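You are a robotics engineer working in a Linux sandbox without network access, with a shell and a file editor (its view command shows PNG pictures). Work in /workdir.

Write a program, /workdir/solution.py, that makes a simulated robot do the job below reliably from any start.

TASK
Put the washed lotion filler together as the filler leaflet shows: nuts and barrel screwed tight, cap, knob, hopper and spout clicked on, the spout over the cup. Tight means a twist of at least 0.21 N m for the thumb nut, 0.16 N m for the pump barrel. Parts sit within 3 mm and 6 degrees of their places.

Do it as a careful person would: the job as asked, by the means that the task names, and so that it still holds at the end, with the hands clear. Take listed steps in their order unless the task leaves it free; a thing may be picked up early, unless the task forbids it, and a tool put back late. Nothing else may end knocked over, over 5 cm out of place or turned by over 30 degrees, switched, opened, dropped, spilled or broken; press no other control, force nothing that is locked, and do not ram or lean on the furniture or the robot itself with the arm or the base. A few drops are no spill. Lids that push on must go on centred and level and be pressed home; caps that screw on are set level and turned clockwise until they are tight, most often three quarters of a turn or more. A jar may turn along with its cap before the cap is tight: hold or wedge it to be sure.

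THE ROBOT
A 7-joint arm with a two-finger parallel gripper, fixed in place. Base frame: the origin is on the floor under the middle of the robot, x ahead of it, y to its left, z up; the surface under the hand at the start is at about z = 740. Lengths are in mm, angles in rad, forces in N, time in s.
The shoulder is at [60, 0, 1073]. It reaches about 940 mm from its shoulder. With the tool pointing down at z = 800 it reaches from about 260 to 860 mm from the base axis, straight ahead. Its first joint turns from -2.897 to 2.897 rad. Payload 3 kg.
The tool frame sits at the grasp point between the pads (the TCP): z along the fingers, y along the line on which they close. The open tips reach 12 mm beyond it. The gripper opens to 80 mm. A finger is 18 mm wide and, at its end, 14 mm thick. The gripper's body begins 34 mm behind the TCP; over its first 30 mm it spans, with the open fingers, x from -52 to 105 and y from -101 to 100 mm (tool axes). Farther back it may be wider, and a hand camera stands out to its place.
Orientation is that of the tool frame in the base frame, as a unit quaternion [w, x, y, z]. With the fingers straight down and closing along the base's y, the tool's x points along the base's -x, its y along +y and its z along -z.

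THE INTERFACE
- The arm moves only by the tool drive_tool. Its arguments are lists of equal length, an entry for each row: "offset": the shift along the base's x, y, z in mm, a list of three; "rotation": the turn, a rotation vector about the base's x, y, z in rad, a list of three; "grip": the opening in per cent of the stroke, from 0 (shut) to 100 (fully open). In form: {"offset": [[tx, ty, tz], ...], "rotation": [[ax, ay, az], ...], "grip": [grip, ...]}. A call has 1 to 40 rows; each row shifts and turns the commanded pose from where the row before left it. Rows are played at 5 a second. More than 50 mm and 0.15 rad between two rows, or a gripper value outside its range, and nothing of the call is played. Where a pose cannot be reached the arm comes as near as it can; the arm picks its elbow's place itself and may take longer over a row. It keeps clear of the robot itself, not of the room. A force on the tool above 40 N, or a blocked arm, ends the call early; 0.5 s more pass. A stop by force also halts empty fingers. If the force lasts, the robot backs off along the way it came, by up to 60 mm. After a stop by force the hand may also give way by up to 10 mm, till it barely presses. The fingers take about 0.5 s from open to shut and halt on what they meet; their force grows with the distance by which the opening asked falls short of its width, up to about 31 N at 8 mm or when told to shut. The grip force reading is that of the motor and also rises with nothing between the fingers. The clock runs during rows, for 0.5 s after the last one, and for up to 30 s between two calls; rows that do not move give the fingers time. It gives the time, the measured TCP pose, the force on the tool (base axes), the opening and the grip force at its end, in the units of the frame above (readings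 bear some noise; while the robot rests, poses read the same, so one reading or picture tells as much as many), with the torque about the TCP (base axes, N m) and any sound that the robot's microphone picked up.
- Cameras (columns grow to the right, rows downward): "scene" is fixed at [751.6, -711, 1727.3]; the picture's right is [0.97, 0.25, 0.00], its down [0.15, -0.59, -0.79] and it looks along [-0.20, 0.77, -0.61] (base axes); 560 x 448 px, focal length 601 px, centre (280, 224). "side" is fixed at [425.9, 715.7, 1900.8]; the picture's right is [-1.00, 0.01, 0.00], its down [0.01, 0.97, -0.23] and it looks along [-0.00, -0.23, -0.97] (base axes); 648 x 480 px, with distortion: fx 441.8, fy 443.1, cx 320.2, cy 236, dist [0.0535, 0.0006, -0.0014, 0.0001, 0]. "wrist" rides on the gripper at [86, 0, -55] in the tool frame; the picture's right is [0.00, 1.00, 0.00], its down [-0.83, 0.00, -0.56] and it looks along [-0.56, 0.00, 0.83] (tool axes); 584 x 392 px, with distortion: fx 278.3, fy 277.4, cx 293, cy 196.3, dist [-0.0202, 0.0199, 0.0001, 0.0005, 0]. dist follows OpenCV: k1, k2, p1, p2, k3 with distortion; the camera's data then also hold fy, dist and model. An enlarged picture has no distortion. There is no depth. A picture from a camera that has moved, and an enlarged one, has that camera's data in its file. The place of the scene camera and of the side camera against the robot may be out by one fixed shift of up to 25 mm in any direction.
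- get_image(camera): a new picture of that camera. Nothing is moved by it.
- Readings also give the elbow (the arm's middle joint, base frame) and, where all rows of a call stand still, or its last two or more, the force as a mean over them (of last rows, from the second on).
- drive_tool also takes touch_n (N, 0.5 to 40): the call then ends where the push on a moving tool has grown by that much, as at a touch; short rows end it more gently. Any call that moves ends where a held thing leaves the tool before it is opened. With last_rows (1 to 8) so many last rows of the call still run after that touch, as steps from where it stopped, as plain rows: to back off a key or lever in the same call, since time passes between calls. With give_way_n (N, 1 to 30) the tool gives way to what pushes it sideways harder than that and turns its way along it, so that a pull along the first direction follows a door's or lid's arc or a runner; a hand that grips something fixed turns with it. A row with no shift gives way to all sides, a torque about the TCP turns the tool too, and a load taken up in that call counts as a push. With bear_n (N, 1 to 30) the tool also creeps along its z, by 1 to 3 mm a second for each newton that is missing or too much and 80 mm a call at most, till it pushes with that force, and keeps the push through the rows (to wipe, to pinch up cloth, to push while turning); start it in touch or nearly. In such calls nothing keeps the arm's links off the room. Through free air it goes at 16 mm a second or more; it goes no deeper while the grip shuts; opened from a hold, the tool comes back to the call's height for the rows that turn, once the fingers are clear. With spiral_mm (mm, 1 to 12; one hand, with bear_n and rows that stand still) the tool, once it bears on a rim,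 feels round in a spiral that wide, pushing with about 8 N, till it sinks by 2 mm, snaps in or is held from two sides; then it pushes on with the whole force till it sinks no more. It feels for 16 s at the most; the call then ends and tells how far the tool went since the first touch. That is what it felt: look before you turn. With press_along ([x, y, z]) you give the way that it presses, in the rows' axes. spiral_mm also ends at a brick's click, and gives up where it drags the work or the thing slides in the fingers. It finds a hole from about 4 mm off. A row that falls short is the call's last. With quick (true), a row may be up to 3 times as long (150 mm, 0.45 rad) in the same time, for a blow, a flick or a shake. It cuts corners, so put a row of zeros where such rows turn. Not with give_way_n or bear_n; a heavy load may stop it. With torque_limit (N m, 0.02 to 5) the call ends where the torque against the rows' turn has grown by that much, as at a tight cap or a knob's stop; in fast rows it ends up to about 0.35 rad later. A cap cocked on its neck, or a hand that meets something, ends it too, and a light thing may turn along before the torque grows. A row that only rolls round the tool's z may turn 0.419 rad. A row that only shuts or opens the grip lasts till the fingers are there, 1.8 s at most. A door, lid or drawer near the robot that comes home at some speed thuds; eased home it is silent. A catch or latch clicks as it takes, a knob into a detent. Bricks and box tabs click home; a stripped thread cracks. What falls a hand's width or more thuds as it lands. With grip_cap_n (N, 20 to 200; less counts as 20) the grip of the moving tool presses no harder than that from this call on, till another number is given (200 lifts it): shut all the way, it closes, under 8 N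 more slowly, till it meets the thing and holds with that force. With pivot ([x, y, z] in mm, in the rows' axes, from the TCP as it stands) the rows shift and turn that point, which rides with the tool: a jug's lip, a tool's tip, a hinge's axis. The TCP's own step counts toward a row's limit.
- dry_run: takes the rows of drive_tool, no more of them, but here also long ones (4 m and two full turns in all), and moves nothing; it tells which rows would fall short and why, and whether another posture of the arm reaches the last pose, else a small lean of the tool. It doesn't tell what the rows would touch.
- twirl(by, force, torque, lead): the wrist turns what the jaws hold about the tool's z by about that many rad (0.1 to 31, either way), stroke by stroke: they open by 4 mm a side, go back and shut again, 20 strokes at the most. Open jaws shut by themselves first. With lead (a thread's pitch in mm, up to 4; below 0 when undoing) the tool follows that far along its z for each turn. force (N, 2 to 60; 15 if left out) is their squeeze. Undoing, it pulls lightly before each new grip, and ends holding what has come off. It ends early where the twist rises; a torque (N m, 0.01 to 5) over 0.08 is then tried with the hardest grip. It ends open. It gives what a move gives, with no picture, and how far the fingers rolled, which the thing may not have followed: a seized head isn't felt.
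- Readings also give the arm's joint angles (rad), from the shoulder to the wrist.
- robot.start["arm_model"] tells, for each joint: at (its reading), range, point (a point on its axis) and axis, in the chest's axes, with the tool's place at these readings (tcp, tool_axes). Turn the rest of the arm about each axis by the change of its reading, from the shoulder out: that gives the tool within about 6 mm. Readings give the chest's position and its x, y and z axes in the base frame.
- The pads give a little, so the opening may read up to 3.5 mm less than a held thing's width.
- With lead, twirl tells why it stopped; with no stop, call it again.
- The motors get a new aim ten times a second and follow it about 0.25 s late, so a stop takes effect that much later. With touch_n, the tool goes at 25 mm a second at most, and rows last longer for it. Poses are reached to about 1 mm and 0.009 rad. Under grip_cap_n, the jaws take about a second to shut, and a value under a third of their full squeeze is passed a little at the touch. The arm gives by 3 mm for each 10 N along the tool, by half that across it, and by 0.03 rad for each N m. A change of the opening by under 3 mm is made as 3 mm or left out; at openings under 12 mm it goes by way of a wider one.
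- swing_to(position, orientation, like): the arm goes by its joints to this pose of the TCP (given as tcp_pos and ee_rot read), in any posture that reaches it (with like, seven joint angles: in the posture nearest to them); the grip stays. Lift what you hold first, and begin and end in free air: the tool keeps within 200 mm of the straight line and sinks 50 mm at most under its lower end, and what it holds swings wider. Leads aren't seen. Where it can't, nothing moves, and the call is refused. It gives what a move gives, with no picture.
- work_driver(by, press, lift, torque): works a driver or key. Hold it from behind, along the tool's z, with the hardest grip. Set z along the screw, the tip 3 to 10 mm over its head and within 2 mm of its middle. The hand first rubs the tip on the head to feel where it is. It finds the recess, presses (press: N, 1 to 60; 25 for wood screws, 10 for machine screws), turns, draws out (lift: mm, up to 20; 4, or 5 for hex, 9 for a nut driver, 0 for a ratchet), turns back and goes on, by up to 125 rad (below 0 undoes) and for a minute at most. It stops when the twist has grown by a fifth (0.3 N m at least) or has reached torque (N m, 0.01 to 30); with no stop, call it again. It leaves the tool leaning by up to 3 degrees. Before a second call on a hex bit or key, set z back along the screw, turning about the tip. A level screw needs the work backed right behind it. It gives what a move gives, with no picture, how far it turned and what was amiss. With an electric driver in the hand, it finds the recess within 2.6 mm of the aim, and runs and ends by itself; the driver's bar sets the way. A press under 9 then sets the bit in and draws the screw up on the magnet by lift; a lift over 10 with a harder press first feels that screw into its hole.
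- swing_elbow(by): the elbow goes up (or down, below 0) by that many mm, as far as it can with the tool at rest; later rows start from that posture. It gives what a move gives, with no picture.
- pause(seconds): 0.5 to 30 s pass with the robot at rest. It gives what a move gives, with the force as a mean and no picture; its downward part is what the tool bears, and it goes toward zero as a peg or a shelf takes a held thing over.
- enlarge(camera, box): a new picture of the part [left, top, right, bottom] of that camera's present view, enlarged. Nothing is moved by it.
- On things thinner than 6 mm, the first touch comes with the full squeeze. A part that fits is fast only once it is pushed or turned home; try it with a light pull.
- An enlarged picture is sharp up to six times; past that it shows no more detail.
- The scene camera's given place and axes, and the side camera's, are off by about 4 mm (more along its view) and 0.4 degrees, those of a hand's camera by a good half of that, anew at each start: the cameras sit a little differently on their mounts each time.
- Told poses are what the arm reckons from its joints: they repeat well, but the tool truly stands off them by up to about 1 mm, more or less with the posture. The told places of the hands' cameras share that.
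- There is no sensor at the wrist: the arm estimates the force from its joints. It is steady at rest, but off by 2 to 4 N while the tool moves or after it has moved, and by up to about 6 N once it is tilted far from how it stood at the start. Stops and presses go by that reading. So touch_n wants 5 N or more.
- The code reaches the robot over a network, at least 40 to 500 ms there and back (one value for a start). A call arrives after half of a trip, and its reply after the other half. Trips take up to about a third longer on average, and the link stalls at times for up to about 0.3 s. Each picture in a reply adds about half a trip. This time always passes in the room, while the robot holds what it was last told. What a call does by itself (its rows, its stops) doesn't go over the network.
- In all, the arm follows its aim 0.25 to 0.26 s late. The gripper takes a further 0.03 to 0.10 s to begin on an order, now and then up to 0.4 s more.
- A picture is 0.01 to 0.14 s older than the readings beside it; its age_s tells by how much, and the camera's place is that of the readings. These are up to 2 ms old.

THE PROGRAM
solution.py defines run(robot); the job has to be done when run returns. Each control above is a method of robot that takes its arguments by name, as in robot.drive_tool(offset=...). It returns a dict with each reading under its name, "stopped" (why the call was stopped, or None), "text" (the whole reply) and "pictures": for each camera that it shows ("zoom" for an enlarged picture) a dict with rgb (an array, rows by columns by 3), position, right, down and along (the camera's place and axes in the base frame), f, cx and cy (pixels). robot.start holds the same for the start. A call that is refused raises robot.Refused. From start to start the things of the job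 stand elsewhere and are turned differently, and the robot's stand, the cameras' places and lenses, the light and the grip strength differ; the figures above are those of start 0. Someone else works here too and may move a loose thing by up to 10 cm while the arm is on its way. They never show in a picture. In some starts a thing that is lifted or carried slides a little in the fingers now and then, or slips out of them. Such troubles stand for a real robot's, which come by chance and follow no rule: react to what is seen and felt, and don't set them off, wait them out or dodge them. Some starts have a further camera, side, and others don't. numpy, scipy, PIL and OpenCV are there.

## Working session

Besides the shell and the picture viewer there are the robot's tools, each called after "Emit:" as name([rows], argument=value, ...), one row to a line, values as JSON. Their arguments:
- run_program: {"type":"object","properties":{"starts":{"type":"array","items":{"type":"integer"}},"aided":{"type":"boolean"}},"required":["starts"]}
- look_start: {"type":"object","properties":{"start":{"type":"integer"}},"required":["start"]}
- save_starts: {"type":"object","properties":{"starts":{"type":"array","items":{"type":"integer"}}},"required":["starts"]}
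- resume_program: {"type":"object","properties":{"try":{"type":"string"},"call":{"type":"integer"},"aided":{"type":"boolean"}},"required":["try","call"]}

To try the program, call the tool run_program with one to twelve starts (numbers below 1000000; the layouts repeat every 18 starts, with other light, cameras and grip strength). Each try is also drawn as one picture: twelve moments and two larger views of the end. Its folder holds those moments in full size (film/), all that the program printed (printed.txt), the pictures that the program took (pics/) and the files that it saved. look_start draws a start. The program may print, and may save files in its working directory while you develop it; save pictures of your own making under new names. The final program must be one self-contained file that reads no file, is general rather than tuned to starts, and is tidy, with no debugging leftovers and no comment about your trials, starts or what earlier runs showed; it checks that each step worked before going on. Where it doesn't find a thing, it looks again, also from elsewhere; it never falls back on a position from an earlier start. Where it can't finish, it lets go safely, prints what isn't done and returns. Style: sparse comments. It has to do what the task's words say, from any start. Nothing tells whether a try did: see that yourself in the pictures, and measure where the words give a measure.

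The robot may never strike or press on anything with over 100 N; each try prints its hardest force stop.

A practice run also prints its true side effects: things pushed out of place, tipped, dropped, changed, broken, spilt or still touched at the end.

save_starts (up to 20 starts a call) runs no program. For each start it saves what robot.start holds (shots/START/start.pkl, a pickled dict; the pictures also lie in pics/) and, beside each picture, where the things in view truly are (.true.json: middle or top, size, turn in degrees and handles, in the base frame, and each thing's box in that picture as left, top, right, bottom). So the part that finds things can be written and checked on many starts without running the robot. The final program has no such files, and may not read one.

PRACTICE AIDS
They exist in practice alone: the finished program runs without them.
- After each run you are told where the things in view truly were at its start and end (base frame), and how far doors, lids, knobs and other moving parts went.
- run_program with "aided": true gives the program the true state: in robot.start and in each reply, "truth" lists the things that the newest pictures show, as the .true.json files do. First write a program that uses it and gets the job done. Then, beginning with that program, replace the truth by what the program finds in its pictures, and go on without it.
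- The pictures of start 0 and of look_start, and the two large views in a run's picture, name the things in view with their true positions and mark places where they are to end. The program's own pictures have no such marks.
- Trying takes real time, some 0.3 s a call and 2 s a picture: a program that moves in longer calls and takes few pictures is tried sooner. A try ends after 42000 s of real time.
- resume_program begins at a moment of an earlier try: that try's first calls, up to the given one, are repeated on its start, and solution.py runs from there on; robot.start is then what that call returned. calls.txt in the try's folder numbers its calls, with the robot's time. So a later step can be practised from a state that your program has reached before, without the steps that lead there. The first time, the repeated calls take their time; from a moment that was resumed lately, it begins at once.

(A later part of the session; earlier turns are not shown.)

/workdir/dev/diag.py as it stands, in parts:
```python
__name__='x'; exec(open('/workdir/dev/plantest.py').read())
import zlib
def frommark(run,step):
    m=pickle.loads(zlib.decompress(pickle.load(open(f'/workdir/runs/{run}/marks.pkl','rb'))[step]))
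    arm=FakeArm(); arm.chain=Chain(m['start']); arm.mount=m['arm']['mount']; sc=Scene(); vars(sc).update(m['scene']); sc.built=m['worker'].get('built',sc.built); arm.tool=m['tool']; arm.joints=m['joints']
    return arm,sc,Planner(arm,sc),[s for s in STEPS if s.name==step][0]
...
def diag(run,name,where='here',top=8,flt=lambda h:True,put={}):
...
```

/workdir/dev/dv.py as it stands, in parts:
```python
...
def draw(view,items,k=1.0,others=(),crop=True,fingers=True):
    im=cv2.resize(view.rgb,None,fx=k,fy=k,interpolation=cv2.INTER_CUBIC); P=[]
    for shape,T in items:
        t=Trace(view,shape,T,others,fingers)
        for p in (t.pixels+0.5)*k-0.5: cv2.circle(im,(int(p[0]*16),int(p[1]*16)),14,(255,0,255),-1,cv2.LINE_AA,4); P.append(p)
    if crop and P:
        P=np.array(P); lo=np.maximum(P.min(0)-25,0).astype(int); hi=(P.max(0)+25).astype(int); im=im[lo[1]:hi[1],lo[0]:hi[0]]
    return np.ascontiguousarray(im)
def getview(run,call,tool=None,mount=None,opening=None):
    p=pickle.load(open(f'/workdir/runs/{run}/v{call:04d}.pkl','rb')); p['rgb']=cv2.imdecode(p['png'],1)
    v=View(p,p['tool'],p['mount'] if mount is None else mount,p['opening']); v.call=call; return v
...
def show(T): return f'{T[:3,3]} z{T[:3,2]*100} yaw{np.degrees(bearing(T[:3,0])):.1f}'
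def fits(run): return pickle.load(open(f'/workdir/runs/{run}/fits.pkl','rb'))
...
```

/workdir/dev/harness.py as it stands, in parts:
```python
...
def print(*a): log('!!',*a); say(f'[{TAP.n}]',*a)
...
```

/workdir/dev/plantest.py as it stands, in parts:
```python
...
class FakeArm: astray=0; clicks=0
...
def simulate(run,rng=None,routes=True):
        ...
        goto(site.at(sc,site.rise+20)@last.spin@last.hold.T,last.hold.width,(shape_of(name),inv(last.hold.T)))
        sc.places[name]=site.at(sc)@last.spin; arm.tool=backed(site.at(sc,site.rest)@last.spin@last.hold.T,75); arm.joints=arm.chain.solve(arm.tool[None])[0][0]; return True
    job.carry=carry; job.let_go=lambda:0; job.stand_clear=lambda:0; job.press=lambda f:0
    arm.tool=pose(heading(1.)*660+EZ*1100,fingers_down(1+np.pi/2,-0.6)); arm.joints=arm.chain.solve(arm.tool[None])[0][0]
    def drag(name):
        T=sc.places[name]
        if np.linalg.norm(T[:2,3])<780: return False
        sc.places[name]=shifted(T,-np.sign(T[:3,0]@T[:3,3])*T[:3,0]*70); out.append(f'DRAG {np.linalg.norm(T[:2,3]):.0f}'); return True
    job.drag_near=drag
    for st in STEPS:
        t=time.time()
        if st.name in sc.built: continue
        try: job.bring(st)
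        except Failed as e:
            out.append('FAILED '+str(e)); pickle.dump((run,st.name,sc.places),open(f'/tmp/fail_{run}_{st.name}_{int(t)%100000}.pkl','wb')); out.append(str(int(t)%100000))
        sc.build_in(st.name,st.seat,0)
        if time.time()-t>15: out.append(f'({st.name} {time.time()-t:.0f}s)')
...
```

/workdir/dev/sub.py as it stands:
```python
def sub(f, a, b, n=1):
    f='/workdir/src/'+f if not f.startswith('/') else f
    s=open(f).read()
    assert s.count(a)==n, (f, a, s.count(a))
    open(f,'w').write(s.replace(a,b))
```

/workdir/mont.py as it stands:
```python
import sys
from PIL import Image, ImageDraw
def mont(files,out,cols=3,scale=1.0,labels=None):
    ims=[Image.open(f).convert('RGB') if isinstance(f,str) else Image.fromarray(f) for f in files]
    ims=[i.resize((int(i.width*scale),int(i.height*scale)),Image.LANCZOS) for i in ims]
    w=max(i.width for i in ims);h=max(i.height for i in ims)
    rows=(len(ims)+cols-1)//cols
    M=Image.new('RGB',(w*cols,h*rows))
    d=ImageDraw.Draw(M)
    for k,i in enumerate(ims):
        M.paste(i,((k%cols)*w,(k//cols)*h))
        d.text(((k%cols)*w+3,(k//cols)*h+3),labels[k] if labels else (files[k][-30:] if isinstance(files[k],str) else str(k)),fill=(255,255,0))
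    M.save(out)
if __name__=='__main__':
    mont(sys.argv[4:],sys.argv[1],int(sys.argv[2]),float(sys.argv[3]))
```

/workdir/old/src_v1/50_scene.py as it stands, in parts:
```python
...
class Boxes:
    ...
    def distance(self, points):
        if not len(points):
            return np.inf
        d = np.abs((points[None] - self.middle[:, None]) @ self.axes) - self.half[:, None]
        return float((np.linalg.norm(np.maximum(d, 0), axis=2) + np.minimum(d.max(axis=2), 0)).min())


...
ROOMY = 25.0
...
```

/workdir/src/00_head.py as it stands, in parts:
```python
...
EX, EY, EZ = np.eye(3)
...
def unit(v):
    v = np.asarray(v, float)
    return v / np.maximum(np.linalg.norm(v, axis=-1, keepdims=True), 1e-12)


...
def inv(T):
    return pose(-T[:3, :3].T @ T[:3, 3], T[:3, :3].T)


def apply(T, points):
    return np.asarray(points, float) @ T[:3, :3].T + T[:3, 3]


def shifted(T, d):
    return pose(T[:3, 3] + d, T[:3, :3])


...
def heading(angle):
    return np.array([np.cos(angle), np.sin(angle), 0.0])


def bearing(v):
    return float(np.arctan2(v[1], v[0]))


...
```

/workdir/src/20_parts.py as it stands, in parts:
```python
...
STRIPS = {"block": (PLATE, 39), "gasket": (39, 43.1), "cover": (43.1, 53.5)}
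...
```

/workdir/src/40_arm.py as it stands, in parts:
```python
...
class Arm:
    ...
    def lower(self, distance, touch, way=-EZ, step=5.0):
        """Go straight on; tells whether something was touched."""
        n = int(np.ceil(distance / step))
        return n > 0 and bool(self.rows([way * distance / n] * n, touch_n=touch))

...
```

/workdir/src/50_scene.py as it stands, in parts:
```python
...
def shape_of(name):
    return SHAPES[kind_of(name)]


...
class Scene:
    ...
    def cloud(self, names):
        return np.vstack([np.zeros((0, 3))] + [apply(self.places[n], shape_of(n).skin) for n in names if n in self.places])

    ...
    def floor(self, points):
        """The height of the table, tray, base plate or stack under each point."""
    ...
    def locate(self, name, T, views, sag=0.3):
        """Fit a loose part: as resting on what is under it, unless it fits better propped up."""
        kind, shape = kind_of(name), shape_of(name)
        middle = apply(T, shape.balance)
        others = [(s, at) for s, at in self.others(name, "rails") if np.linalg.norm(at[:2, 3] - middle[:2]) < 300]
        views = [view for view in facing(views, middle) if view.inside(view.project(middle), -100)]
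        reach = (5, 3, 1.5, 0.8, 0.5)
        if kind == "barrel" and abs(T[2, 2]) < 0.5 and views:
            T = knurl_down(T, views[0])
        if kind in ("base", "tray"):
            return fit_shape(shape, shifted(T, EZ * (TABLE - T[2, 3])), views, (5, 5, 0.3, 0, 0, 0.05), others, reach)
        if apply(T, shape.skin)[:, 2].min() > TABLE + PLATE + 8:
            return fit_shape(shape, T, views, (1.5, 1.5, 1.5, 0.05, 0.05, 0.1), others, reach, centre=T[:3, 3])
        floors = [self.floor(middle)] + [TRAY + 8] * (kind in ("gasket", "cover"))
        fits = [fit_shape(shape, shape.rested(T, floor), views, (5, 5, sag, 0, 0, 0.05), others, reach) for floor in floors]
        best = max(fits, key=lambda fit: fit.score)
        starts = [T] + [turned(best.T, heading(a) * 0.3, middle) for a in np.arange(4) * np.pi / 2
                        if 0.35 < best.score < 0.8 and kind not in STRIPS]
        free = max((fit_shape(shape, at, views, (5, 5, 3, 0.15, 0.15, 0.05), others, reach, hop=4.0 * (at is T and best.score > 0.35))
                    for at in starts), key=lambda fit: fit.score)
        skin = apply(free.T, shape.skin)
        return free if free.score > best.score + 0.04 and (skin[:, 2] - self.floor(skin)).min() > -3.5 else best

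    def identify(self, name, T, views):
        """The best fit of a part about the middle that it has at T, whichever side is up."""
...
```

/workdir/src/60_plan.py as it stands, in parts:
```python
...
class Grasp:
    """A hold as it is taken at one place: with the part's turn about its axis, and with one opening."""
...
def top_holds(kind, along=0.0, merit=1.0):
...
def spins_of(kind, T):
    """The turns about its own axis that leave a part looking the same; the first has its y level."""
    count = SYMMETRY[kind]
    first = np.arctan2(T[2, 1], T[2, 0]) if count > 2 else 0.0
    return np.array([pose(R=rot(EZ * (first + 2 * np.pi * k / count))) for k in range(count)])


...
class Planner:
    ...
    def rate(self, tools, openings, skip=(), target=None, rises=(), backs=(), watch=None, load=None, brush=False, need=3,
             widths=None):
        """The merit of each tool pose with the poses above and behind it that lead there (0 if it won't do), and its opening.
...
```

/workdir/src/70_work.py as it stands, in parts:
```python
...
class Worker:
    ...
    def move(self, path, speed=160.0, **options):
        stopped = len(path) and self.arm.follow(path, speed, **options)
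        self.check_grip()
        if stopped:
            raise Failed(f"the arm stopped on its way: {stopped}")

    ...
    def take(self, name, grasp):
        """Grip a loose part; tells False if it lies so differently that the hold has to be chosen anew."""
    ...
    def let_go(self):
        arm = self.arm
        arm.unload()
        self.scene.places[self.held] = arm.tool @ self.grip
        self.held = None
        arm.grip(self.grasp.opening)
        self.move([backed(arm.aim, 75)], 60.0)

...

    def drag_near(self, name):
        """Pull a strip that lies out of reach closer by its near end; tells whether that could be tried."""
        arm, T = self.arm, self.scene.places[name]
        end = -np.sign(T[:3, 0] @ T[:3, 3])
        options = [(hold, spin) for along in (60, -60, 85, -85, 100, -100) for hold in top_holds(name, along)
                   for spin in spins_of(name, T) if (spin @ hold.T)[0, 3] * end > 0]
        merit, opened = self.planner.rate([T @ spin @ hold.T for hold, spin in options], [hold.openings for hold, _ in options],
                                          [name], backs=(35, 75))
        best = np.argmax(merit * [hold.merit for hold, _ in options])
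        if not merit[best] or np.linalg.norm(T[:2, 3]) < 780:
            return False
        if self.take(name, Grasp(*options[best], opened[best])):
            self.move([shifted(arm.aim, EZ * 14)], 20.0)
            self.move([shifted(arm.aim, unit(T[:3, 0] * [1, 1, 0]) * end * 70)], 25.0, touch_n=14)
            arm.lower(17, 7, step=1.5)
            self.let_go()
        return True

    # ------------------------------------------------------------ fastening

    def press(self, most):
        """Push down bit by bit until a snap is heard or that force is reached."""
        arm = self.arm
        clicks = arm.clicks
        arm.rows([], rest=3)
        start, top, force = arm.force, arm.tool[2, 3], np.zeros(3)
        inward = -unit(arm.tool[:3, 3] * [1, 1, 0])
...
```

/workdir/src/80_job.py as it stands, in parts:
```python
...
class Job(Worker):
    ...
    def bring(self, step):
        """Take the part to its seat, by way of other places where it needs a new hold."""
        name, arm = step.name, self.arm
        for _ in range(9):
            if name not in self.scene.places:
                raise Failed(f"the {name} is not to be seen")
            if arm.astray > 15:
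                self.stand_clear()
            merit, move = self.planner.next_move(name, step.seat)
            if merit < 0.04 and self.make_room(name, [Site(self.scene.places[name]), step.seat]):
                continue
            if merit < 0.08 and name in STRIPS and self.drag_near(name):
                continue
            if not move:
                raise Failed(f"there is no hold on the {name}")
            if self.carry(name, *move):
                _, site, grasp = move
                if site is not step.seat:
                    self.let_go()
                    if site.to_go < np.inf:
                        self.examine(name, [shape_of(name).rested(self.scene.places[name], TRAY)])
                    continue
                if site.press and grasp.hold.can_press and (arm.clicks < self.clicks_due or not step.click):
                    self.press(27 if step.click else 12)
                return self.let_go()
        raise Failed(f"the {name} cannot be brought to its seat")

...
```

Emit:
run_program(starts=[126,127,129,131,132,133,136,137], aided=true)

```text
start 126: the program ran to its end; ended at 352 s after 211 calls; force stops 0; side effects: none; picture: runs/051_start126/film.png
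truly, at the start (base frame, mm): filler base middle [361.0, 452.0, 777.0], turned -46.0 degrees; valve block middle [213.0, 739.0, 759.0], turned -45.0 degrees; check valve middle [-35.0, 633.0, 759.0], turned 179.0 degrees; check valve middle [46.0, 601.0, 759.0], turned 134.0 degrees; gasket middle [103.0, 629.0, 755.0], turned -45.0 degrees; port cover middle [158.0, 684.0, 766.0], turned -45.0 degrees; piston middle [576.0, 221.0, 812.0], turned -45.0 degrees; dose collar middle [602.0, 112.0, 753.0], turned -135.0 degrees; drip cup middle [415.0, 220.0, 756.0], turned -117.0 degrees; hopper lid middle [501.0, 309.0, 760.0], turned -5.0 degrees; thumb nut middle [74.0, 553.0, 753.0], turned -45.0 degrees; thumb nut middle [213.0, 385.0, 748.0], turned -146.0 degrees; pump barrel middle [647.0, 292.0, 792.0], turned -45.0 degrees; barrel cap middle [498.0, 143.0, 754.0], turned -45.0 degrees; plunger knob middle [534.0, 97.0, 758.0], turned 118.0 degrees; spout middle [657.0, 210.0, 754.0], turned 82.0 degrees
truly, at the end (base frame, mm): filler base middle [361.0, 452.0, 777.0], turned -46.0 degrees; valve block middle [389.0, 479.0, 765.0], turned -46.0 degrees; check valve middle [428.0, 440.0, 777.0], turned 167.0 degrees; check valve middle [350.0, 519.0, 777.0], turned 121.0 degrees; gasket middle [390.0, 479.0, 781.0], turned -46.0 degrees; port cover middle [389.0, 480.0, 796.0], turned -46.0 degrees; piston middle [576.0, 221.0, 812.0], turned -45.0 degrees; dose collar middle [602.0, 112.0, 753.0], turned -135.0 degrees; drip cup middle [415.0, 220.0, 756.0], turned -117.0 degrees; hopper lid middle [501.0, 309.0, 760.0], turned -5.0 degrees; thumb nut middle [74.0, 553.0, 753.0], turned -45.0 degrees; thumb nut middle [213.0, 385.0, 748.0], turned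 -146.0 degrees; pump barrel middle [647.0, 292.0, 792.0], turned -45.0 degrees; barrel cap middle [498.0, 143.0, 754.0], turned -45.0 degrees; plunger knob middle [534.0, 97.0, 758.0], turned 118.0 degrees; spout middle [657.0, 210.0, 754.0], turned 82.0 degrees
[146] gasket: the gasket slipped out of the fingers
[208] Stopped: dev stop. Not done: nut 1, nut 2, barrel, piston, cap, collar, knob, cup, spout, hopper, lid.
end 211 calls 352 s, cpu 46

start 127: the program ran to its end; ended at 396 s after 217 calls; force stops 0; side effects: none; picture: runs/051_start127/film.png
truly, at the start (base frame, mm): filler base middle [340.0, 535.0, 777.0], turned -162.0 degrees; valve block middle [198.0, 810.0, 759.0], turned -54.0 degrees; check valve middle [-16.0, 746.0, 759.0], turned -96.0 degrees; check valve middle [-8.0, 701.0, 759.0], turned -54.0 degrees; gasket middle [72.0, 718.0, 755.0], turned -54.0 degrees; port cover middle [111.0, 787.0, 766.0], turned 117.0 degrees; piston middle [538.0, 329.0, 812.0], turned -45.0 degrees; dose collar middle [537.0, 243.0, 753.0], turned -168.0 degrees; drip cup middle [401.0, 303.0, 756.0], turned 138.0 degrees; hopper lid middle [448.0, 375.0, 760.0], turned 155.0 degrees; thumb nut middle [32.0, 646.0, 753.0], turned -54.0 degrees; thumb nut middle [87.0, 573.0, 753.0], turned -107.0 degrees; pump barrel middle [571.0, 379.0, 764.0], turned 53.0 degrees; barrel cap middle [460.0, 251.0, 754.0], turned -45.0 degrees; plunger knob middle [603.0, 325.0, 758.0], turned 132.0 degrees; spout middle [643.0, 288.0, 754.0], turned -145.0 degrees
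truly, at the end (base frame, mm): filler base middle [340.0, 535.0, 777.0], turned -163.0 degrees; valve block middle [352.0, 497.0, 765.0], turned -162.0 degrees; check valve middle [405.0, 513.0, 777.0], turned -142.0 degrees; check valve middle [300.0, 481.0, 777.0], turned -84.0 degrees; gasket middle [352.0, 497.0, 781.0], turned -163.0 degrees; port cover middle [351.0, 497.0, 796.0], turned -162.0 degrees; piston middle [538.0, 329.0, 812.0], turned -45.0 degrees; dose collar middle [537.0, 243.0, 753.0], turned -168.0 degrees; drip cup middle [401.0, 303.0, 756.0], turned 138.0 degrees; hopper lid middle [448.0, 375.0, 760.0], turned 155.0 degrees; thumb nut middle [32.0, 646.0, 753.0], turned -54.0 degrees; thumb nut middle [87.0, 573.0, 753.0], turned -107.0 degrees; pump barrel middle [571.0, 379.0, 764.0], turned 53.0 degrees; barrel cap middle [460.0, 251.0, 754.0], turned -45.0 degrees; plunger knob middle [603.0, 325.0, 758.0], turned 132.0 degrees; spout middle [643.0, 288.0, 754.0], turned -145.0 degrees
[56] block: the block slipped out of the fingers
[213] Stopped: dev stop. Not done: nut 1, nut 2, barrel, piston, cap, collar, knob, cup, spout, hopper, lid.
end 217 calls 396 s, cpu 38

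start 129: the program ran to its end; ended at 364 s after 187 calls; force stops 0; side effects: none; picture: runs/051_start129/film.png
truly, at the start (base frame, mm): filler base middle [405.0, 477.0, 777.0], turned -43.0 degrees; valve block middle [232.0, 771.0, 759.0], turned -45.0 degrees; check valve middle [9.0, 682.0, 759.0], turned 59.0 degrees; check valve middle [45.0, 633.0, 759.0], turned -45.0 degrees; gasket middle [122.0, 661.0, 755.0], turned -45.0 degrees; port cover middle [174.0, 732.0, 766.0], turned 137.0 degrees; piston middle [609.0, 258.0, 812.0], turned -45.0 degrees; dose collar middle [666.0, 165.0, 753.0], turned 88.0 degrees; drip cup middle [455.0, 251.0, 756.0], turned 57.0 degrees; hopper lid middle [540.0, 344.0, 760.0], turned 137.0 degrees; thumb nut middle [91.0, 611.0, 753.0], turned 120.0 degrees; thumb nut middle [250.0, 426.0, 748.0], turned -25.0 degrees; pump barrel middle [696.0, 281.0, 764.0], turned 47.0 degrees; barrel cap middle [531.0, 180.0, 754.0], turned -45.0 degrees; plunger knob middle [623.0, 135.0, 758.0], turned 25.0 degrees; spout middle [750.0, 225.0, 752.0], turned -151.0 degrees
truly, at the end (base frame, mm): filler base middle [405.0, 477.0, 777.0], turned -43.0 degrees; valve block middle [432.0, 507.0, 765.0], turned -42.0 degrees; check valve middle [473.0, 470.0, 777.0], turned 50.0 degrees; check valve middle [391.0, 545.0, 777.0], turned -55.0 degrees; gasket middle [432.0, 506.0, 781.0], turned -42.0 degrees; port cover middle [432.0, 507.0, 796.0], turned -43.0 degrees; piston middle [609.0, 258.0, 812.0], turned -45.0 degrees; dose collar middle [666.0, 165.0, 753.0], turned 88.0 degrees; drip cup middle [455.0, 251.0, 756.0], turned 57.0 degrees; hopper lid middle [540.0, 344.0, 760.0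], turned 137.0 degrees; thumb nut middle [91.0, 611.0, 753.0], turned 120.0 degrees; thumb nut middle [250.0, 426.0, 748.0], turned -25.0 degrees; pump barrel middle [696.0, 281.0, 764.0], turned 47.0 degrees; barrel cap middle [531.0, 180.0, 754.0], turned -45.0 degrees; plunger knob middle [623.0, 135.0, 758.0], turned 25.0 degrees; spout middle [750.0, 225.0, 752.0], turned -151.0 degrees
[183] Stopped: dev stop. Not done: nut 1, nut 2, barrel, piston, cap, collar, knob, cup, spout, hopper, lid.
end 187 calls 364 s, cpu 33

start 131: the program ran to its end; ended at 880 s after 454 calls; force stops 0; side effects: none; picture: runs/051_start131/film.png
truly, at the start (base frame, mm): filler base middle [567.0, 162.0, 777.0], turned -95.0 degrees; valve block middle [669.0, 482.0, 759.0], turned -85.0 degrees; check valve middle [436.0, 553.0, 759.0], turned -100.0 degrees; check valve middle [437.0, 498.0, 759.0], turned -85.0 degrees; gasket middle [514.0, 470.0, 755.0], turned -85.0 degrees; port cover middle [591.0, 476.0, 766.0], turned -85.0 degrees; piston middle [563.0, -148.0, 812.0], turned -90.0 degrees; dose collar middle [579.0, -202.0, 753.0], turned 3.0 degrees; drip cup middle [453.0, -56.0, 756.0], turned -90.0 degrees; hopper lid middle [535.0, -36.0, 760.0], turned -50.0 degrees; thumb nut middle [443.0, 430.0, 753.0], turned -85.0 degrees; thumb nut middle [430.0, 216.0, 748.0], turned 104.0 degrees; pump barrel middle [666.0, -177.0, 764.0], turned -160.0 degrees; barrel cap middle [453.0, -198.0, 754.0], turned 52.0 degrees; plunger knob middle [523.0, -230.0, 758.0], turned -1.0 degrees; spout middle [660.0, -294.0, 755.0], turned -107.0 degrees
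truly, at the end (base frame, mm): filler base middle [567.0, 162.0, 777.0], turned -95.0 degrees; valve block middle [607.0, 160.0, 765.0], turned -95.0 degrees; check valve middle [601.0, 105.0, 777.0], turned -120.0 degrees; check valve middle [613.0, 215.0, 777.0], turned -105.0 degrees; gasket middle [653.0, 103.0, 753.0], turned -95.0 degrees; port cover middle [591.0, 476.0, 766.0], turned -85.0 degrees; piston middle [563.0, -148.0, 812.0], turned -90.0 degrees; dose collar middle [579.0, -202.0, 753.0], turned 3.0 degrees; drip cup middle [453.0, -56.0, 756.0], turned -90.0 degrees; hopper lid middle [535.0, -36.0, 760.0], turned -50.0 degrees; thumb nut middle [443.0, 430.0, 753.0], turned -85.0 degrees; thumb nut middle [430.0, 216.0, 748.0], turned 104.0 degrees; pump barrel middle [666.0, -177.0, 764.0], turned -160.0 degrees; barrel cap middle [453.0, -198.0, 754.0], turned 52.0 degrees; plunger knob middle [523.0, -230.0, 758.0], turned -1.0 degrees; spout middle [660.0, -294.0, 755.0], turned -107.0 degrees
[144] gasket: the gasket slipped out of the fingers
[180] gasket: there is no hold on the gasket
[214] gasket: there is no hold on the gasket
[248] gasket: there is no hold on the gasket
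[282] gasket: there is no hold on the gasket
[316] gasket: there is no hold on the gasket
[350] gasket: there is no hold on the gasket
[384] gasket: there is no hold on the gasket
[418] gasket: there is no hold on the gasket
[452] gasket: there is no hold on the gasket
[452] Stopped: gave up on the gasket. Not done: gasket, cover, nut 1, nut 2, barrel, piston, cap, collar, knob, cup, spout, hopper, lid.
end 454 calls 880 s, cpu 129

start 132: the program ran to its end; ended at 974 s after 516 calls; force stops 0; side effects: none; picture: runs/051_start132/film.png
truly, at the start (base frame, mm): filler base middle [511.0, 204.0, 777.0], turned 37.0 degrees; valve block middle [678.0, 540.0, 759.0], turned -83.0 degrees; check valve middle [440.0, 586.0, 759.0], turned -179.0 degrees; check valve middle [425.0, 530.0, 759.0], turned 165.0 degrees; gasket middle [523.0, 522.0, 755.0], turned -83.0 degrees; port cover middle [601.0, 531.0, 766.0], turned -83.0 degrees; piston middle [563.0, -98.0, 812.0], turned -90.0 degrees; dose collar middle [586.0, -215.0, 753.0], turned 38.0 degrees; drip cup middle [453.0, -6.0, 756.0], turned -90.0 degrees; hopper lid middle [558.0, -6.0, 760.0], turned -90.0 degrees; thumb nut middle [454.0, 479.0, 753.0], turned -83.0 degrees; thumb nut middle [470.0, 390.0, 753.0], turned 103.0 degrees; pump barrel middle [641.0, -89.0, 764.0], turned 36.0 degrees; barrel cap middle [453.0, -98.0, 754.0], turned -90.0 degrees; plunger knob middle [456.0, -229.0, 758.0], turned -91.0 degrees; spout middle [627.0, -161.0, 754.0], turned -180.0 degrees
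truly, at the end (base frame, mm): filler base middle [511.0, 204.0, 777.0], turned 37.0 degrees; valve block middle [361.0, 351.0, 757.0], turned 75.0 degrees; check valve middle [440.0, 586.0, 759.0], turned -179.0 degrees; check valve middle [425.0, 530.0, 759.0], turned 165.0 degrees; gasket middle [523.0, 522.0, 755.0], turned -83.0 degrees; port cover middle [601.0, 531.0, 766.0], turned -83.0 degrees; piston middle [563.0, -98.0, 812.0], turned -90.0 degrees; dose collar middle [586.0, -215.0, 753.0], turned 38.0 degrees; drip cup middle [453.0, -6.0, 756.0], turned -90.0 degrees; hopper lid middle [558.0, -6.0, 760.0], turned -90.0 degrees; thumb nut middle [454.0, 479.0, 753.0], turned -83.0 degrees; thumb nut middle [471.0, 389.0, 753.0], turned 96.0 degrees; pump barrel middle [641.0, -89.0, 764.0], turned 36.0 degrees; barrel cap middle [453.0, -98.0, 754.0], turned -90.0 degrees; plunger knob middle [456.0, -229.0, 758.0], turned -91.0 degrees; spout middle [627.0, -161.0, 754.0], turned -180.0 degrees
[50] block: the block slipped out of the fingers
[106] block: the block is not where it was
[157] block: the block is not where it was
[208] block: the block is not where it was
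[253] block: the block is not to be seen
[310] block: the fingers shut to 52 mm on the block
[360] block: the block is not where it was
[411] block: the block is not where it was
[462] block: the block is not where it was
[513] block: the block is not where it was
[513] Stopped: gave up on the block. Not done: block, valve 1, valve 2, gasket, cover, nut 1, nut 2, barrel, piston, cap, collar, knob, cup, spout, hopper, lid.
end 516 calls 974 s, cpu 172

start 133: the program ran to its end; ended at 361 s after 210 calls; force stops 0; side effects: none; picture: runs/051_start133/film.png
truly, at the start (base frame, mm): filler base middle [369.0, 516.0, 777.0], turned -52.0 degrees; valve block middle [214.0, 801.0, 759.0], turned -50.0 degrees; check valve middle [-3.0, 738.0, 759.0], turned -51.0 degrees; check valve middle [1.0, 665.0, 759.0], turned -109.0 degrees; gasket middle [95.0, 699.0, 755.0], turned -50.0 degrees; port cover middle [155.0, 750.0, 766.0], turned -50.0 degrees; piston middle [589.0, 274.0, 812.0], turned -47.0 degrees; dose collar middle [627.0, 183.0, 753.0], turned -47.0 degrees; drip cup middle [454.0, 260.0, 756.0], turned -132.0 degrees; hopper lid middle [522.0, 337.0, 760.0], turned -47.0 degrees; thumb nut middle [61.0, 626.0, 753.0], turned -50.0 degrees; thumb nut middle [181.0, 498.0, 748.0], turned 104.0 degrees; pump barrel middle [644.0, 327.0, 764.0], turned 72.0 degrees; barrel cap middle [509.0, 198.0, 754.0], turned -47.0 degrees; plunger knob middle [611.0, 133.0, 758.0], turned -67.0 degrees; spout middle [689.0, 217.0, 754.0], turned -169.0 degrees
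truly, at the end (base frame, mm): filler base middle [369.0, 516.0, 777.0], turned -52.0 degrees; valve block middle [400.0, 541.0, 765.0], turned -52.0 degrees; check valve middle [435.0, 497.0, 777.0], turned -61.0 degrees; check valve middle [367.0, 584.0, 777.0], turned -128.0 degrees; gasket middle [400.0, 540.0, 781.0], turned -52.0 degrees; port cover middle [399.0, 541.0, 796.0], turned -52.0 degrees; piston middle [589.0, 274.0, 812.0], turned -47.0 degrees; dose collar middle [627.0, 183.0, 753.0], turned -47.0 degrees; drip cup middle [454.0, 260.0, 756.0], turned -132.0 degrees; hopper lid middle [522.0, 337.0, 760.0], turned -47.0 degrees; thumb nut middle [61.0, 626.0, 753.0], turned -50.0 degrees; thumb nut middle [181.0, 498.0, 748.0], turned 104.0 degrees; pump barrel middle [644.0, 327.0, 764.0], turned 72.0 degrees; barrel cap middle [509.0, 198.0, 754.0], turned -47.0 degrees; plunger knob middle [611.0, 133.0, 758.0], turned -67.0 degrees; spout middle [689.0, 217.0, 754.0], turned -169.0 degrees
[173] cover: the cover slipped out of the fingers
[207] Stopped: dev stop. Not done: nut 1, nut 2, barrel, piston, cap, collar, knob, cup, spout, hopper, lid.
end 210 calls 361 s, cpu 45

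start 136: the program ran to its end; ended at 415 s after 236 calls; force stops 0; side effects: none; picture: runs/051_start136/film.png
truly, at the start (base frame, mm): filler base middle [335.0, 491.0, 777.0], turned -51.0 degrees; valve block middle [186.0, 763.0, 759.0], turned -45.0 degrees; check valve middle [-71.0, 669.0, 759.0], turned -107.0 degrees; check valve middle [-1.0, 624.0, 759.0], turned -45.0 degrees; gasket middle [76.0, 653.0, 755.0], turned -45.0 degrees; port cover middle [131.0, 708.0, 766.0], turned -45.0 degrees; piston middle [541.0, 244.0, 812.0], turned -51.0 degrees; dose collar middle [543.0, 142.0, 753.0], turned 95.0 degrees; drip cup middle [384.0, 246.0, 756.0], turned 94.0 degrees; hopper lid middle [454.0, 322.0, 760.0], turned 91.0 degrees; thumb nut middle [47.0, 576.0, 753.0], turned -45.0 degrees; thumb nut middle [184.0, 421.0, 748.0], turned -91.0 degrees; pump barrel middle [599.0, 285.0, 764.0], turned 82.0 degrees; barrel cap middle [456.0, 175.0, 754.0], turned -51.0 degrees; plunger knob middle [514.0, 103.0, 758.0], turned -51.0 degrees; spout middle [638.0, 202.0, 754.0], turned -171.0 degrees
truly, at the end (base frame, mm): filler base middle [335.0, 491.0, 777.0], turned -51.0 degrees; valve block middle [366.0, 515.0, 765.0], turned 129.0 degrees; check valve middle [401.0, 472.0, 777.0], turned -142.0 degrees; check valve middle [332.0, 558.0, 777.0], turned -72.0 degrees; gasket middle [366.0, 516.0, 781.0], turned -51.0 degrees; port cover middle [366.0, 515.0, 796.0], turned -51.0 degrees; piston middle [541.0, 244.0, 812.0], turned -51.0 degrees; dose collar middle [543.0, 142.0, 753.0], turned 95.0 degrees; drip cup middle [384.0, 246.0, 756.0], turned 94.0 degrees; hopper lid middle [454.0, 322.0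, 760.0], turned 91.0 degrees; thumb nut middle [47.0, 576.0, 753.0], turned -45.0 degrees; thumb nut middle [184.0, 421.0, 748.0], turned -91.0 degrees; pump barrel middle [599.0, 285.0, 764.0], turned 82.0 degrees; barrel cap middle [456.0, 175.0, 754.0], turned -51.0 degrees; plunger knob middle [514.0, 103.0, 758.0], turned -51.0 degrees; spout middle [638.0, 202.0, 754.0], turned -171.0 degrees
[172] cover: the cover slipped out of the fingers
[233] Stopped: dev stop. Not done: nut 1, nut 2, barrel, piston, cap, collar, knob, cup, spout, hopper, lid.
end 236 calls 415 s, cpu 43

start 137: the program ran to its end; ended at 539 s after 307 calls; force stops 0; side effects: none; picture: runs/051_start137/film.png
truly, at the start (base frame, mm): filler base middle [597.0, 113.0, 777.0], turned -92.0 degrees; valve block middle [655.0, 406.0, 759.0], turned -90.0 degrees; check valve middle [407.0, 524.0, 759.0], turned -67.0 degrees; check valve middle [422.0, 472.0, 759.0], turned 3.0 degrees; gasket middle [499.0, 406.0, 755.0], turned -90.0 degrees; port cover middle [577.0, 406.0, 766.0], turned -90.0 degrees; piston middle [563.0, -198.0, 812.0], turned -90.0 degrees; dose collar middle [505.0, -277.0, 753.0], turned 114.0 degrees; drip cup middle [455.0, -208.0, 756.0], turned 87.0 degrees; hopper lid middle [536.0, -104.0, 760.0], turned 143.0 degrees; thumb nut middle [425.0, 372.0, 753.0], turned -90.0 degrees; thumb nut middle [425.0, 306.0, 753.0], turned -90.0 degrees; pump barrel middle [663.0, -198.0, 792.0], turned -90.0 degrees; barrel cap middle [575.0, -283.0, 754.0], turned -30.0 degrees; plunger knob middle [453.0, -329.0, 758.0], turned 103.0 degrees; spout middle [636.0, -316.0, 756.0], turned -58.0 degrees
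truly, at the end (base frame, mm): filler base middle [597.0, 113.0, 777.0], turned -92.0 degrees; valve block middle [637.0, 111.0, 765.0], turned 87.0 degrees; check valve middle [640.0, 166.0, 777.0], turned -96.0 degrees; check valve middle [635.0, 56.0, 777.0], turned -25.0 degrees; gasket middle [637.0, 111.0, 781.0], turned -92.0 degrees; port cover middle [637.0, 111.0, 796.0], turned -93.0 degrees; piston middle [563.0, -198.0, 812.0], turned -90.0 degrees; dose collar middle [505.0, -277.0, 753.0], turned 114.0 degrees; drip cup middle [455.0, -208.0, 756.0], turned 87.0 degrees; hopper lid middle [536.0, -104.0, 760.0], turned 143.0 degrees; thumb nut middle [425.0, 372.0, 753.0], turned -90.0 degrees; thumb nut middle [425.0, 306.0, 753.0], turned -90.0 degrees; pump barrel middle [663.0, -198.0, 792.0], turned -90.0 degrees; barrel cap middle [575.0, -283.0, 754.0], turned -30.0 degrees; plunger knob middle [453.0, -329.0, 758.0], turned 103.0 degrees; spout middle [636.0, -316.0, 756.0], turned -58.0 degrees
[48] block: the block slipped out of the fingers
[211] gasket: the gasket slipped out of the fingers
[304] Stopped: dev stop. Not done: nut 1, nut 2, barrel, piston, cap, collar, knob, cup, spout, hopper, lid.
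end 307 calls 539 s, cpu 61
```

```bash
cd /workdir && export OMP_NUM_THREADS=1 && for r in 051_start131 051_start132; do grep "DROP\|examine\|truth \(gasket\|block\)\|doubtful\|sight block\|identify\|plan block" runs/$r/log.txt | sed -E 's/ +/ /g' | cut -c1-200 | head -16; echo; done; python3 - <<'E'
exec(open('dev/dv.py').read())
ims=[];lab=[]
for run,name in (('051_start131','gasket'),('051_start132','block')):
    f=[f for f in fits(run) if f[1]==name and len(f[3])==3][0]
    for v in f[3]:
        ims.append(draw(getview(run,*v),[(shape_of(name),f[2])],crop=False)); lab.append(f'{run} {v[0]}')
mont(ims,'/tmp/f.png',3,0.8,lab)
E
```

```text
[33 70s] plan block merit 0.92 seat (array([ 0., 0., 22.]), 0.0, [12.0, 12.0], [0.92])
[36 80s] sight block [668.33 483.01 744.13] z[ 0. 0. 100.] yaw-85.4 moved [ 1.76 0.74 -0.72] score 0.99 seen 0.78
[38 84s] sight block [668.38 482.93 744.3 ] z[ 0. 0. 100.] yaw-85.4 moved [ 0.05 -0.08 0.17] score 0.99 seen 0.78
[62 124s] truth block [607.0, 160.0, 765.0] [751.0, 779.0] yaw -95.0 tilt 0 
[144 271s] !! DROP gasket at [652. 104. 884.] opening 0.0
[178 330s] identify 0.00:0.76 0.00:0.76 0.00:0.76 0.00:0.76 0.00:0.76 0.00:0.36 0.00:0.36
[178 330s] examine gasket [651.29 103.82 752.84] 3 views: [652.95 102.87 751.67] z[ 0. 0. 100.] yaw-95.0 score 0.76 seen 0.85
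[178 330s] truth gasket [653.0, 103.0, 753.0] [751.0, 755.0] yaw -95.0 tilt 0 
[212 394s] identify 0.00:0.73 0.00:0.73 0.00:0.73 0.00:0.73 0.00:0.73 0.00:0.35 0.00:0.35
[212 394s] examine gasket [651.27 103.99 752.84] 3 views: [652.49 103.04 751.97] z[ -0. -0. 100.] yaw-94.8 score 0.73 seen 0.80
[212 394s] truth gasket [653.0, 103.0, 753.0] [751.0, 755.0] yaw -95.0 tilt 0 
[246 462s] identify 0.00:0.80 0.00:0.80 0.00:0.80 0.00:0.80 0.00:0.80 0.00:0.35 0.00:0.35
[246 462s] examine gasket [650.97 104.07 752.83] 3 views: [651.96 102.82 752.55] z[ -0. -0. 100.] yaw-94.9 score 0.80 seen 0.83
[246 462s] truth gasket [653.0, 103.0, 753.0] [751.0, 755.0] yaw -95.0 tilt 0 
[280 531s] identify 0.00:0.83 0.00:0.83 0.00:0.83 0.00:0.83 0.00:0.83 0.00:0.37 0.00:0.37
[280 531s] examine gasket [651.07 104.01 749.68] 3 views: [652.02 102.69 752.32] z[ -0. -0. 100.] yaw-95.0 score 0.83 seen 0.83

[33 68s] plan block merit 0.47 seat (array([ 0. , 0. , 24.75]), 0.46, [12.0, 12.0], [0.47])
[36 78s] sight block [679.16 539.22 744.28] z[ 0. 0. 100.] yaw-83.2 moved [ 2.11 -0.34 -0.61] score 1.00 seen 0.83
[38 81s] sight block [678.99 539.18 744.28] z[ 0. 0. 100.] yaw-83.2 moved [-0.17 -0.04 -0.01] score 0.97 seen 0.73
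[50 102s] !! DROP block at [440. 296. 874.] opening 0.0
[77 138s] doubtful block 0.72 [361.46 355.16 773.73] z[ 14.73 -3.01 -98.86] yaw75.8 | 0.70 [359.46 349.74 740.06] z[ 0. 0. 100.] yaw75.2 | 0.50 [359.67 342.36 767.99] z[ -0. 0. -100.] yaw-104.8 |
[83 157s] identify 3.14:0.57 3.14:0.58 0.00:0.61 0.00:0.31 0.00:0.31 0.07:0.33 0.07:0.33
[83 157s] examine block [361.46 355.16 773.73] 3 views: [360.61 351.07 742.9 ] z[ -0. 0. 100.] yaw75.0 score 0.61 seen 0.92
[83 157s] truth block [363.0, 351.0, 757.0] [734.0, 780.0] yaw 75.0 tilt 10 
[89 171s] identify 0.00:0.13 0.00:0.13 0.85:0.55 0.00:0.21 0.00:0.21 0.00:0.16 0.00:0.16
[89 171s] examine block [485.77 235.83 750.81] 3 views: [561.69 278.32 823.17] z[-9.16 74.75 65.79] yaw53.5 score 0.44 seen 0.92
[89 171s] truth block [363.0, 351.0, 757.0] [734.0, 780.0] yaw 75.0 tilt 10 
[95 184s] identify 3.14:0.53 3.14:0.54 0.00:0.61 0.00:0.24 0.00:0.24 0.00:0.22 0.00:0.22
[95 184s] examine block [359.67 342.36 767.99] 3 views: [360.54 351.04 742.75] z[ -0. -0. 100.] yaw-105.0 score 0.61 seen 0.95
[95 184s] truth block [363.0, 351.0, 757.0] [734.0, 780.0] yaw 75.0 tilt 10 
[101 198s] identify 0.00:0.15 0.00:0.15 0.92:0.55 0.00:0.17 0.00:0.17 0.00:0.16 0.00:0.16
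[101 198s] examine block [440.73 296.53 740. ] 3 views: [419.06 396.88 833.44] z[78.86 9.36 60.78] yaw43.9 score 0.44 seen 0.51
```

View /tmp/f.png

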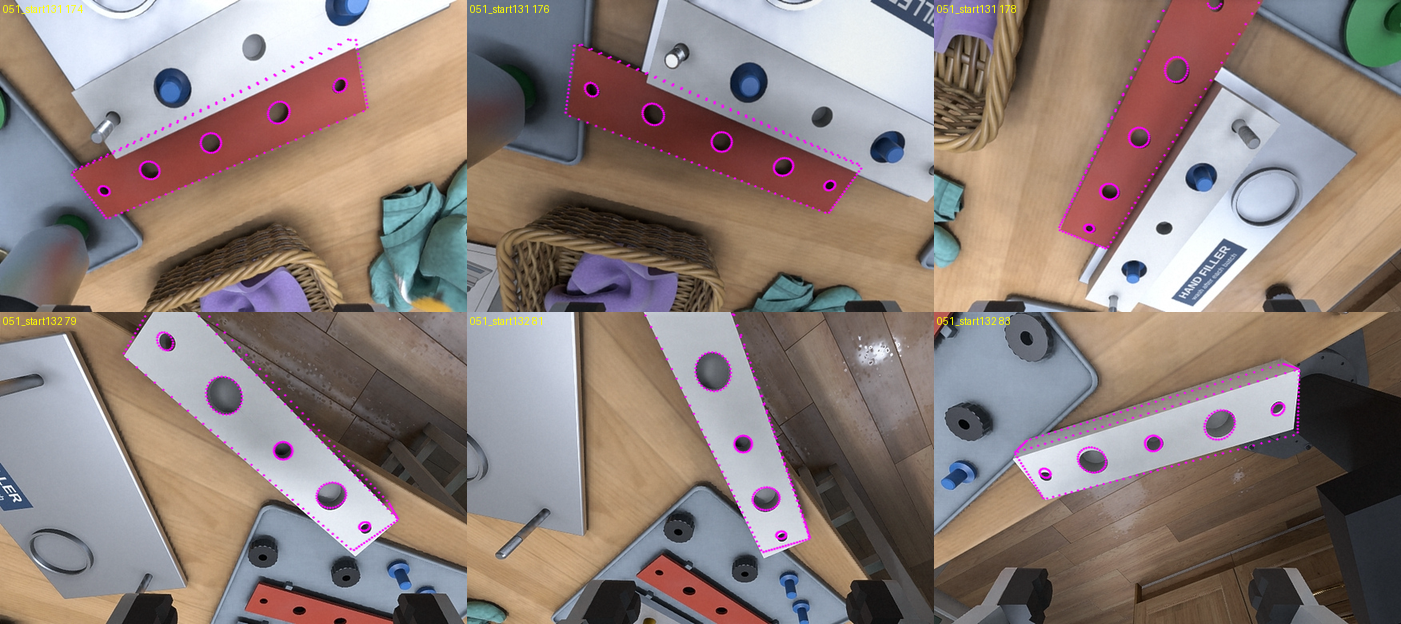

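```bash
cd /workdir && export OMP_NUM_THREADS=1 && python3 - <<'E'
exec(open('/workdir/dev/sub.py').read())
sub('50_scene.py','''        skin = apply(free.T, shape.skin)
        return free if free.score > best.score + 0.04 and (skin[:, 2] - self.floor(skin)).min() > -3.5 else best
''','''        skin, overhang = apply(free.T, shape.skin), 12 if kind in STRIPS and free.score > best.score + 0.15 else 3.5
        return free if free.score > best.score + 0.04 and (self.floor(skin) - skin[:, 2]).max() < overhang else best
''')
s=open('src/50_scene.py').read()
s+='''
    def way_out(self, name):
        """The level direction in which a strip gets clear of what stands beside it."""
        T, points = self.places[name], np.vstack([self.cloud(other for other in self.places if other != name), self.fence])
        points = points[points[:, 2] > T[2, 3] + 3] * [1, 1, 0] + EZ * (T[2, 3] + 2)
        return max((heading(bearing(T[:3, 0]) + k * np.pi / 4) for k in range(8)), key=lambda way: sum(
            min(shape_of(name).distance(apply(inv(T), points - way * d)).min(), ROOMY) for d in (10, 20, 30, 40)))
'''
open('src/50_scene.py','w').write(s)
s=open('src/70_work.py').read()
a=s.index('    def drag_near'); b=s.index('    # ------------------------------------------------------------ fastening')
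s=s[:a]+'''    def drag(self, name, closer):
        """Pull a strip by one end, either closer or into the open; tells whether that could be tried."""
        arm, T = self.arm, self.scene.places[name]
        end = -np.sign(T[:3, 0] @ T[:3, 3])
        shift = unit(T[:3, 0] * [1, 1, 0]) * end * 70 if closer else self.scene.way_out(name) * 35
        options = [(hold, spin) for along in (60, -60, 85, -85, 100, -100) for hold in top_holds(name, along)
                   for spin in spins_of(name, T) if (spin @ hold.T)[0, 3] * end > 0 or not closer]
        merit, opened = self.planner.rate([T @ spin @ hold.T for hold, spin in options], [hold.openings for hold, _ in options],
                                          [name], backs=(35, 75))
        best = np.argmax(merit * [hold.merit for hold, _ in options])
        if merit[best] and self.take(name, Grasp(*options[best], opened[best])):
            self.move([shifted(arm.aim, EZ * 14)], 20.0)
            self.move([shifted(arm.aim, shift)], 25.0, touch_n=14)
            arm.lower(17, 7, step=1.5)
            self.let_go()
        return bool(merit[best])

'''+s[b:]
open('src/70_work.py','w').write(s)
sub('80_job.py','''            if merit < 0.08 and name in STRIPS and self.drag_near(name):
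''','''            far = np.linalg.norm(self.scene.places[name][:2, 3]) > 780
            if name in STRIPS and merit < (0.08 if far else 0.02) and self.drag(name, far):
''')
s=open('dev/plantest.py').read()
s=s.replace('def drag(name):','def drag(name,far):').replace('job.drag_near=drag','job.drag=drag')
open('dev/plantest.py','w').write(s)
E
python3 - <<'E'
exec(open('/workdir/dev/diag.py').read())
run='051_start131'; f=[f for f in fits(run) if f[1]=='gasket' and len(f[3])==3][0]
arm,sc,pl,st=frommark(run,'gasket'); T=sc.places['gasket']=f[2]
print(sc.way_out('gasket'))
options = [(hold, spin) for along in (60, -60, 85, -85, 100, -100) for hold in top_holds('gasket', along) for spin in spins_of('gasket', T)]
merit, opened = pl.rate([T @ spin @ hold.T for hold, spin in options], [hold.openings for hold, _ in options],['gasket'], backs=(35, 75))
print(merit.max(), options[merit.argmax()][0].T[:3,3])
diag(run,'gasket',put={'gasket':T})
run='051_start132'; arm,sc,pl,st=frommark(run,'block')
for f in [f for f in fits(run) if f[1]=='block' and len(f[3])==3][:3]:
    V=[getview(run,*v) for v in f[3]]; g=sc.identify('block',f[2],V); print(show(g.T),g.score)
E
```

```text
[0.77 0.64 0.  ]
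0.0 [60.  0.  9.]
051_start131 gasket here [652.95 102.87 751.67] z[  0.   0. 100.] yaw-95.0 118
    p[-65.   0.  12.] w50 tz[-0.04 -0.44 -0.9 ] ease 0.79 reach 1.03 st 534 arm 25 low 36 hand (base -8) fing (base -5.7) floor -47.3
    p[65.  0. 12.] w50 tz[-0.04 -0.44 -0.9 ] ease 0.79 reach -0.21 st 534 arm 25 low 18 hand (base -8) fing (base -5.7) floor -47.3
    p[-65.   0.  12.] w50 tz[-0.05 -0.56 -0.83] ease 0.73 reach 1.00 st 544 arm 25 low 27 hand (base -8) fing (base -6.5) floor -51.4
    p[-65.   0.  12.] w50 tz[ 0.05  0.56 -0.83] ease 0.73 reach 1.02 st 512 arm 22 low 3 hand (hopper -21) fing (block -6.0) floor -60.5
    p[65.  0. 12.] w50 tz[ 0.05  0.56 -0.83] ease 0.73 reach 1.02 st 512 arm 22 low 27 hand (hopper -21) fing (block -6.0) floor -60.5
    p[-65.   0.  12.] w50 tz[ 0.04  0.44 -0.9 ] ease 0.79 reach 0.99 st 508 arm 25 low 18 hand (hopper -17) fing (block -5.9) floor -67.0
    p[65.  0. 12.] w50 tz[ 0.04  0.44 -0.9 ] ease 0.79 reach 0.98 st 508 arm 25 low 36 hand (hopper -17) fing (block -5.9) floor -67.0
    p[-65.   0.  11.] w50 tz[ 0.03  0.32 -0.95] ease 0.85 reach 0.96 st 507 arm 25 low 32 hand (hopper -10) fing (block -5.9) floor -73.5
[365.37 350.53 743.91] z[-18.17   0.76  98.33] yaw75.3 0.9052111441702342
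[561.61 278.19 823.31] z[-9.17 74.75 65.79] yaw53.5 0.44064884352194134
[365.38 350.51 743.55] z[-18.22   0.5   98.32] yaw-104.6 0.91511450194321
```

```bash
cd /workdir && for r in $(grep -l "DROP gasket\|gasket slipped" runs/*/log.txt); do echo $r; awk '/gasket slipped/{f=1} f&&/mark cover/{exit} f' $r | grep "examine gasket\|truth gasket\|plan gasket\|gripped gasket\|in hand" | sed -E 's/ +/ /g' | cut -c1-170 | head -5; done
```

```text
runs/040_start112/log.txt
[174 286s] examine gasket [110.72 617.81 752.86] 3 views: [112.01 617.38 753.49] z[ 0. 0. 100.] yaw-45.1 score 0.93 seen 0.98 overlaps
[174 286s] truth gasket [112.0, 617.0, 755.0] [753.0, 757.0] yaw -45.0 tilt 0 
[176 294s] plan gasket merit 0.92 seat (array([0., 0., 9.]), 0.0, [12.0, 12.0], [0.92])
[184 309s] gripped gasket 49.8 32.2 off [-0.36 0.22 0.04] [-0.93 -1.04 -0.03]
[186 311s] in hand gasket [ 0.43 -0.04 -0.18] [-0.19 -0.42 -0.06] score 0.95 seen 0.55
runs/041_start109/log.txt
[299 581s] examine gasket [352.08 499.55 783.11] 3 views: [352.98 498.23 782.29] z[ -0.89 -0.31 -100. ] yaw17.7 score 0.85 seen 0.75
[299 581s] truth gasket [352.0, 498.0, 781.0] [779.0, 783.0] yaw -162.0 tilt 0 
[301 590s] plan gasket merit 0.00 seat None
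[333 643s] examine gasket [352.54 498.79 781.98] 3 views: [353.15 498.06 782.54] z[ -1.14 -0.91 -99.99] yaw17.8 score 0.69 seen 0.88
[333 643s] truth gasket [352.0, 498.0, 781.0] [779.0, 783.0] yaw -162.0 tilt 0 
runs/041_start115/log.txt
[212 398s] examine gasket [361.39 455.24 756.04] 3 views: [360.9 455.16 755.99] z[ -0. -0. 100.] yaw128.9 score 0.90 seen 0.96
[212 398s] truth gasket [361.0, 455.0, 759.0] [757.0, 761.0] yaw -51.0 tilt 0 
[212 398s] plan gasket merit 0.35 seat (array([25., 0., 9.]), 0.0, [12.0, 12.0], [0.35])
[221 414s] gripped gasket 49.5 28.9 off [-0.75 -0.56 -0.64] [-1.1 1.07 2.01]
[223 416s] in hand gasket [-0.18 -0.04 -0.07] [-0.21 0.04 -0.5 ] score 0.92 seen 0.50
runs/049_start130/log.txt
[235 410s] examine gasket [534.61 446.81 740. ] 3 views: [533.41 445.73 753.31] z[ 0. 0. 100.] yaw-149.9 score 0.28 seen 0.63
[235 410s] truth gasket [519.0, 451.0, 804.0] [740.0, 867.0] yaw -55.0 tilt 33 
[241 425s] examine gasket [494.36 490.45 753.01] 3 views: [496.89 495.82 752.92] z[ 0. -0. 100.] yaw-119.4 score 0.37 seen 0.62
[241 425s] truth gasket [519.0, 451.0, 804.0] [740.0, 867.0] yaw -55.0 tilt 33 
[247 441s] examine gasket [520.67 476.05 740. ] 3 views: [519.74 475.12 754.24] z[ -0. 0. 100.] yaw1.0 score 0.28 seen 0.66
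runs/051_start126/log.txt
[179 296s] examine gasket [388.5 480.21 779.23] 3 views: [389.68 479.41 779.07] z[ 0.37 0.27 100. ] yaw-45.9 score 0.93 seen 0.68
[179 296s] truth gasket [390.0, 479.0, 781.0] [779.0, 783.0] yaw -46.0 tilt 0 
[179 296s] truth gasket [390.0, 479.0, 781.0] [779.0, 783.0] yaw -46.0 tilt 0 
runs/051_start131/log.txt
[178 330s] examine gasket [651.29 103.82 752.84] 3 views: [652.95 102.87 751.67] z[ 0. 0. 100.] yaw-95.0 score 0.76 seen 0.85
[178 330s] truth gasket [653.0, 103.0, 753.0] [751.0, 755.0] yaw -95.0 tilt 0 
[180 340s] plan gasket merit 0.00 seat None
[212 394s] examine gasket [651.27 103.99 752.84] 3 views: [652.49 103.04 751.97] z[ -0. -0. 100.] yaw-94.8 score 0.73 seen 0.80
[212 394s] truth gasket [653.0, 103.0, 753.0] [751.0, 755.0] yaw -95.0 tilt 0 
runs/051_start137/log.txt
[245 432s] examine gasket [501.86 406.34 752.92] 3 views: [500.11 406.14 750.68] z[ 0. 0. 100.] yaw-90.1 score 0.82 seen 0.99
[245 432s] truth gasket [499.0, 406.0, 755.0] [753.0, 757.0] yaw -90.0 tilt 0 
[247 441s] plan gasket merit 0.92 seat (array([0., 0., 9.]), 0.0, [12.0, 12.0], [0.92])
[256 457s] gripped gasket 49.7 42.2 off [ 0.03 0.04 -0.56] [-0.71 -0.83 1.6 ]
[258 459s] in hand gasket [-0.49 -0.04 0.08] [-0.03 0.44 -0.14] score 0.98 seen 0.56
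```

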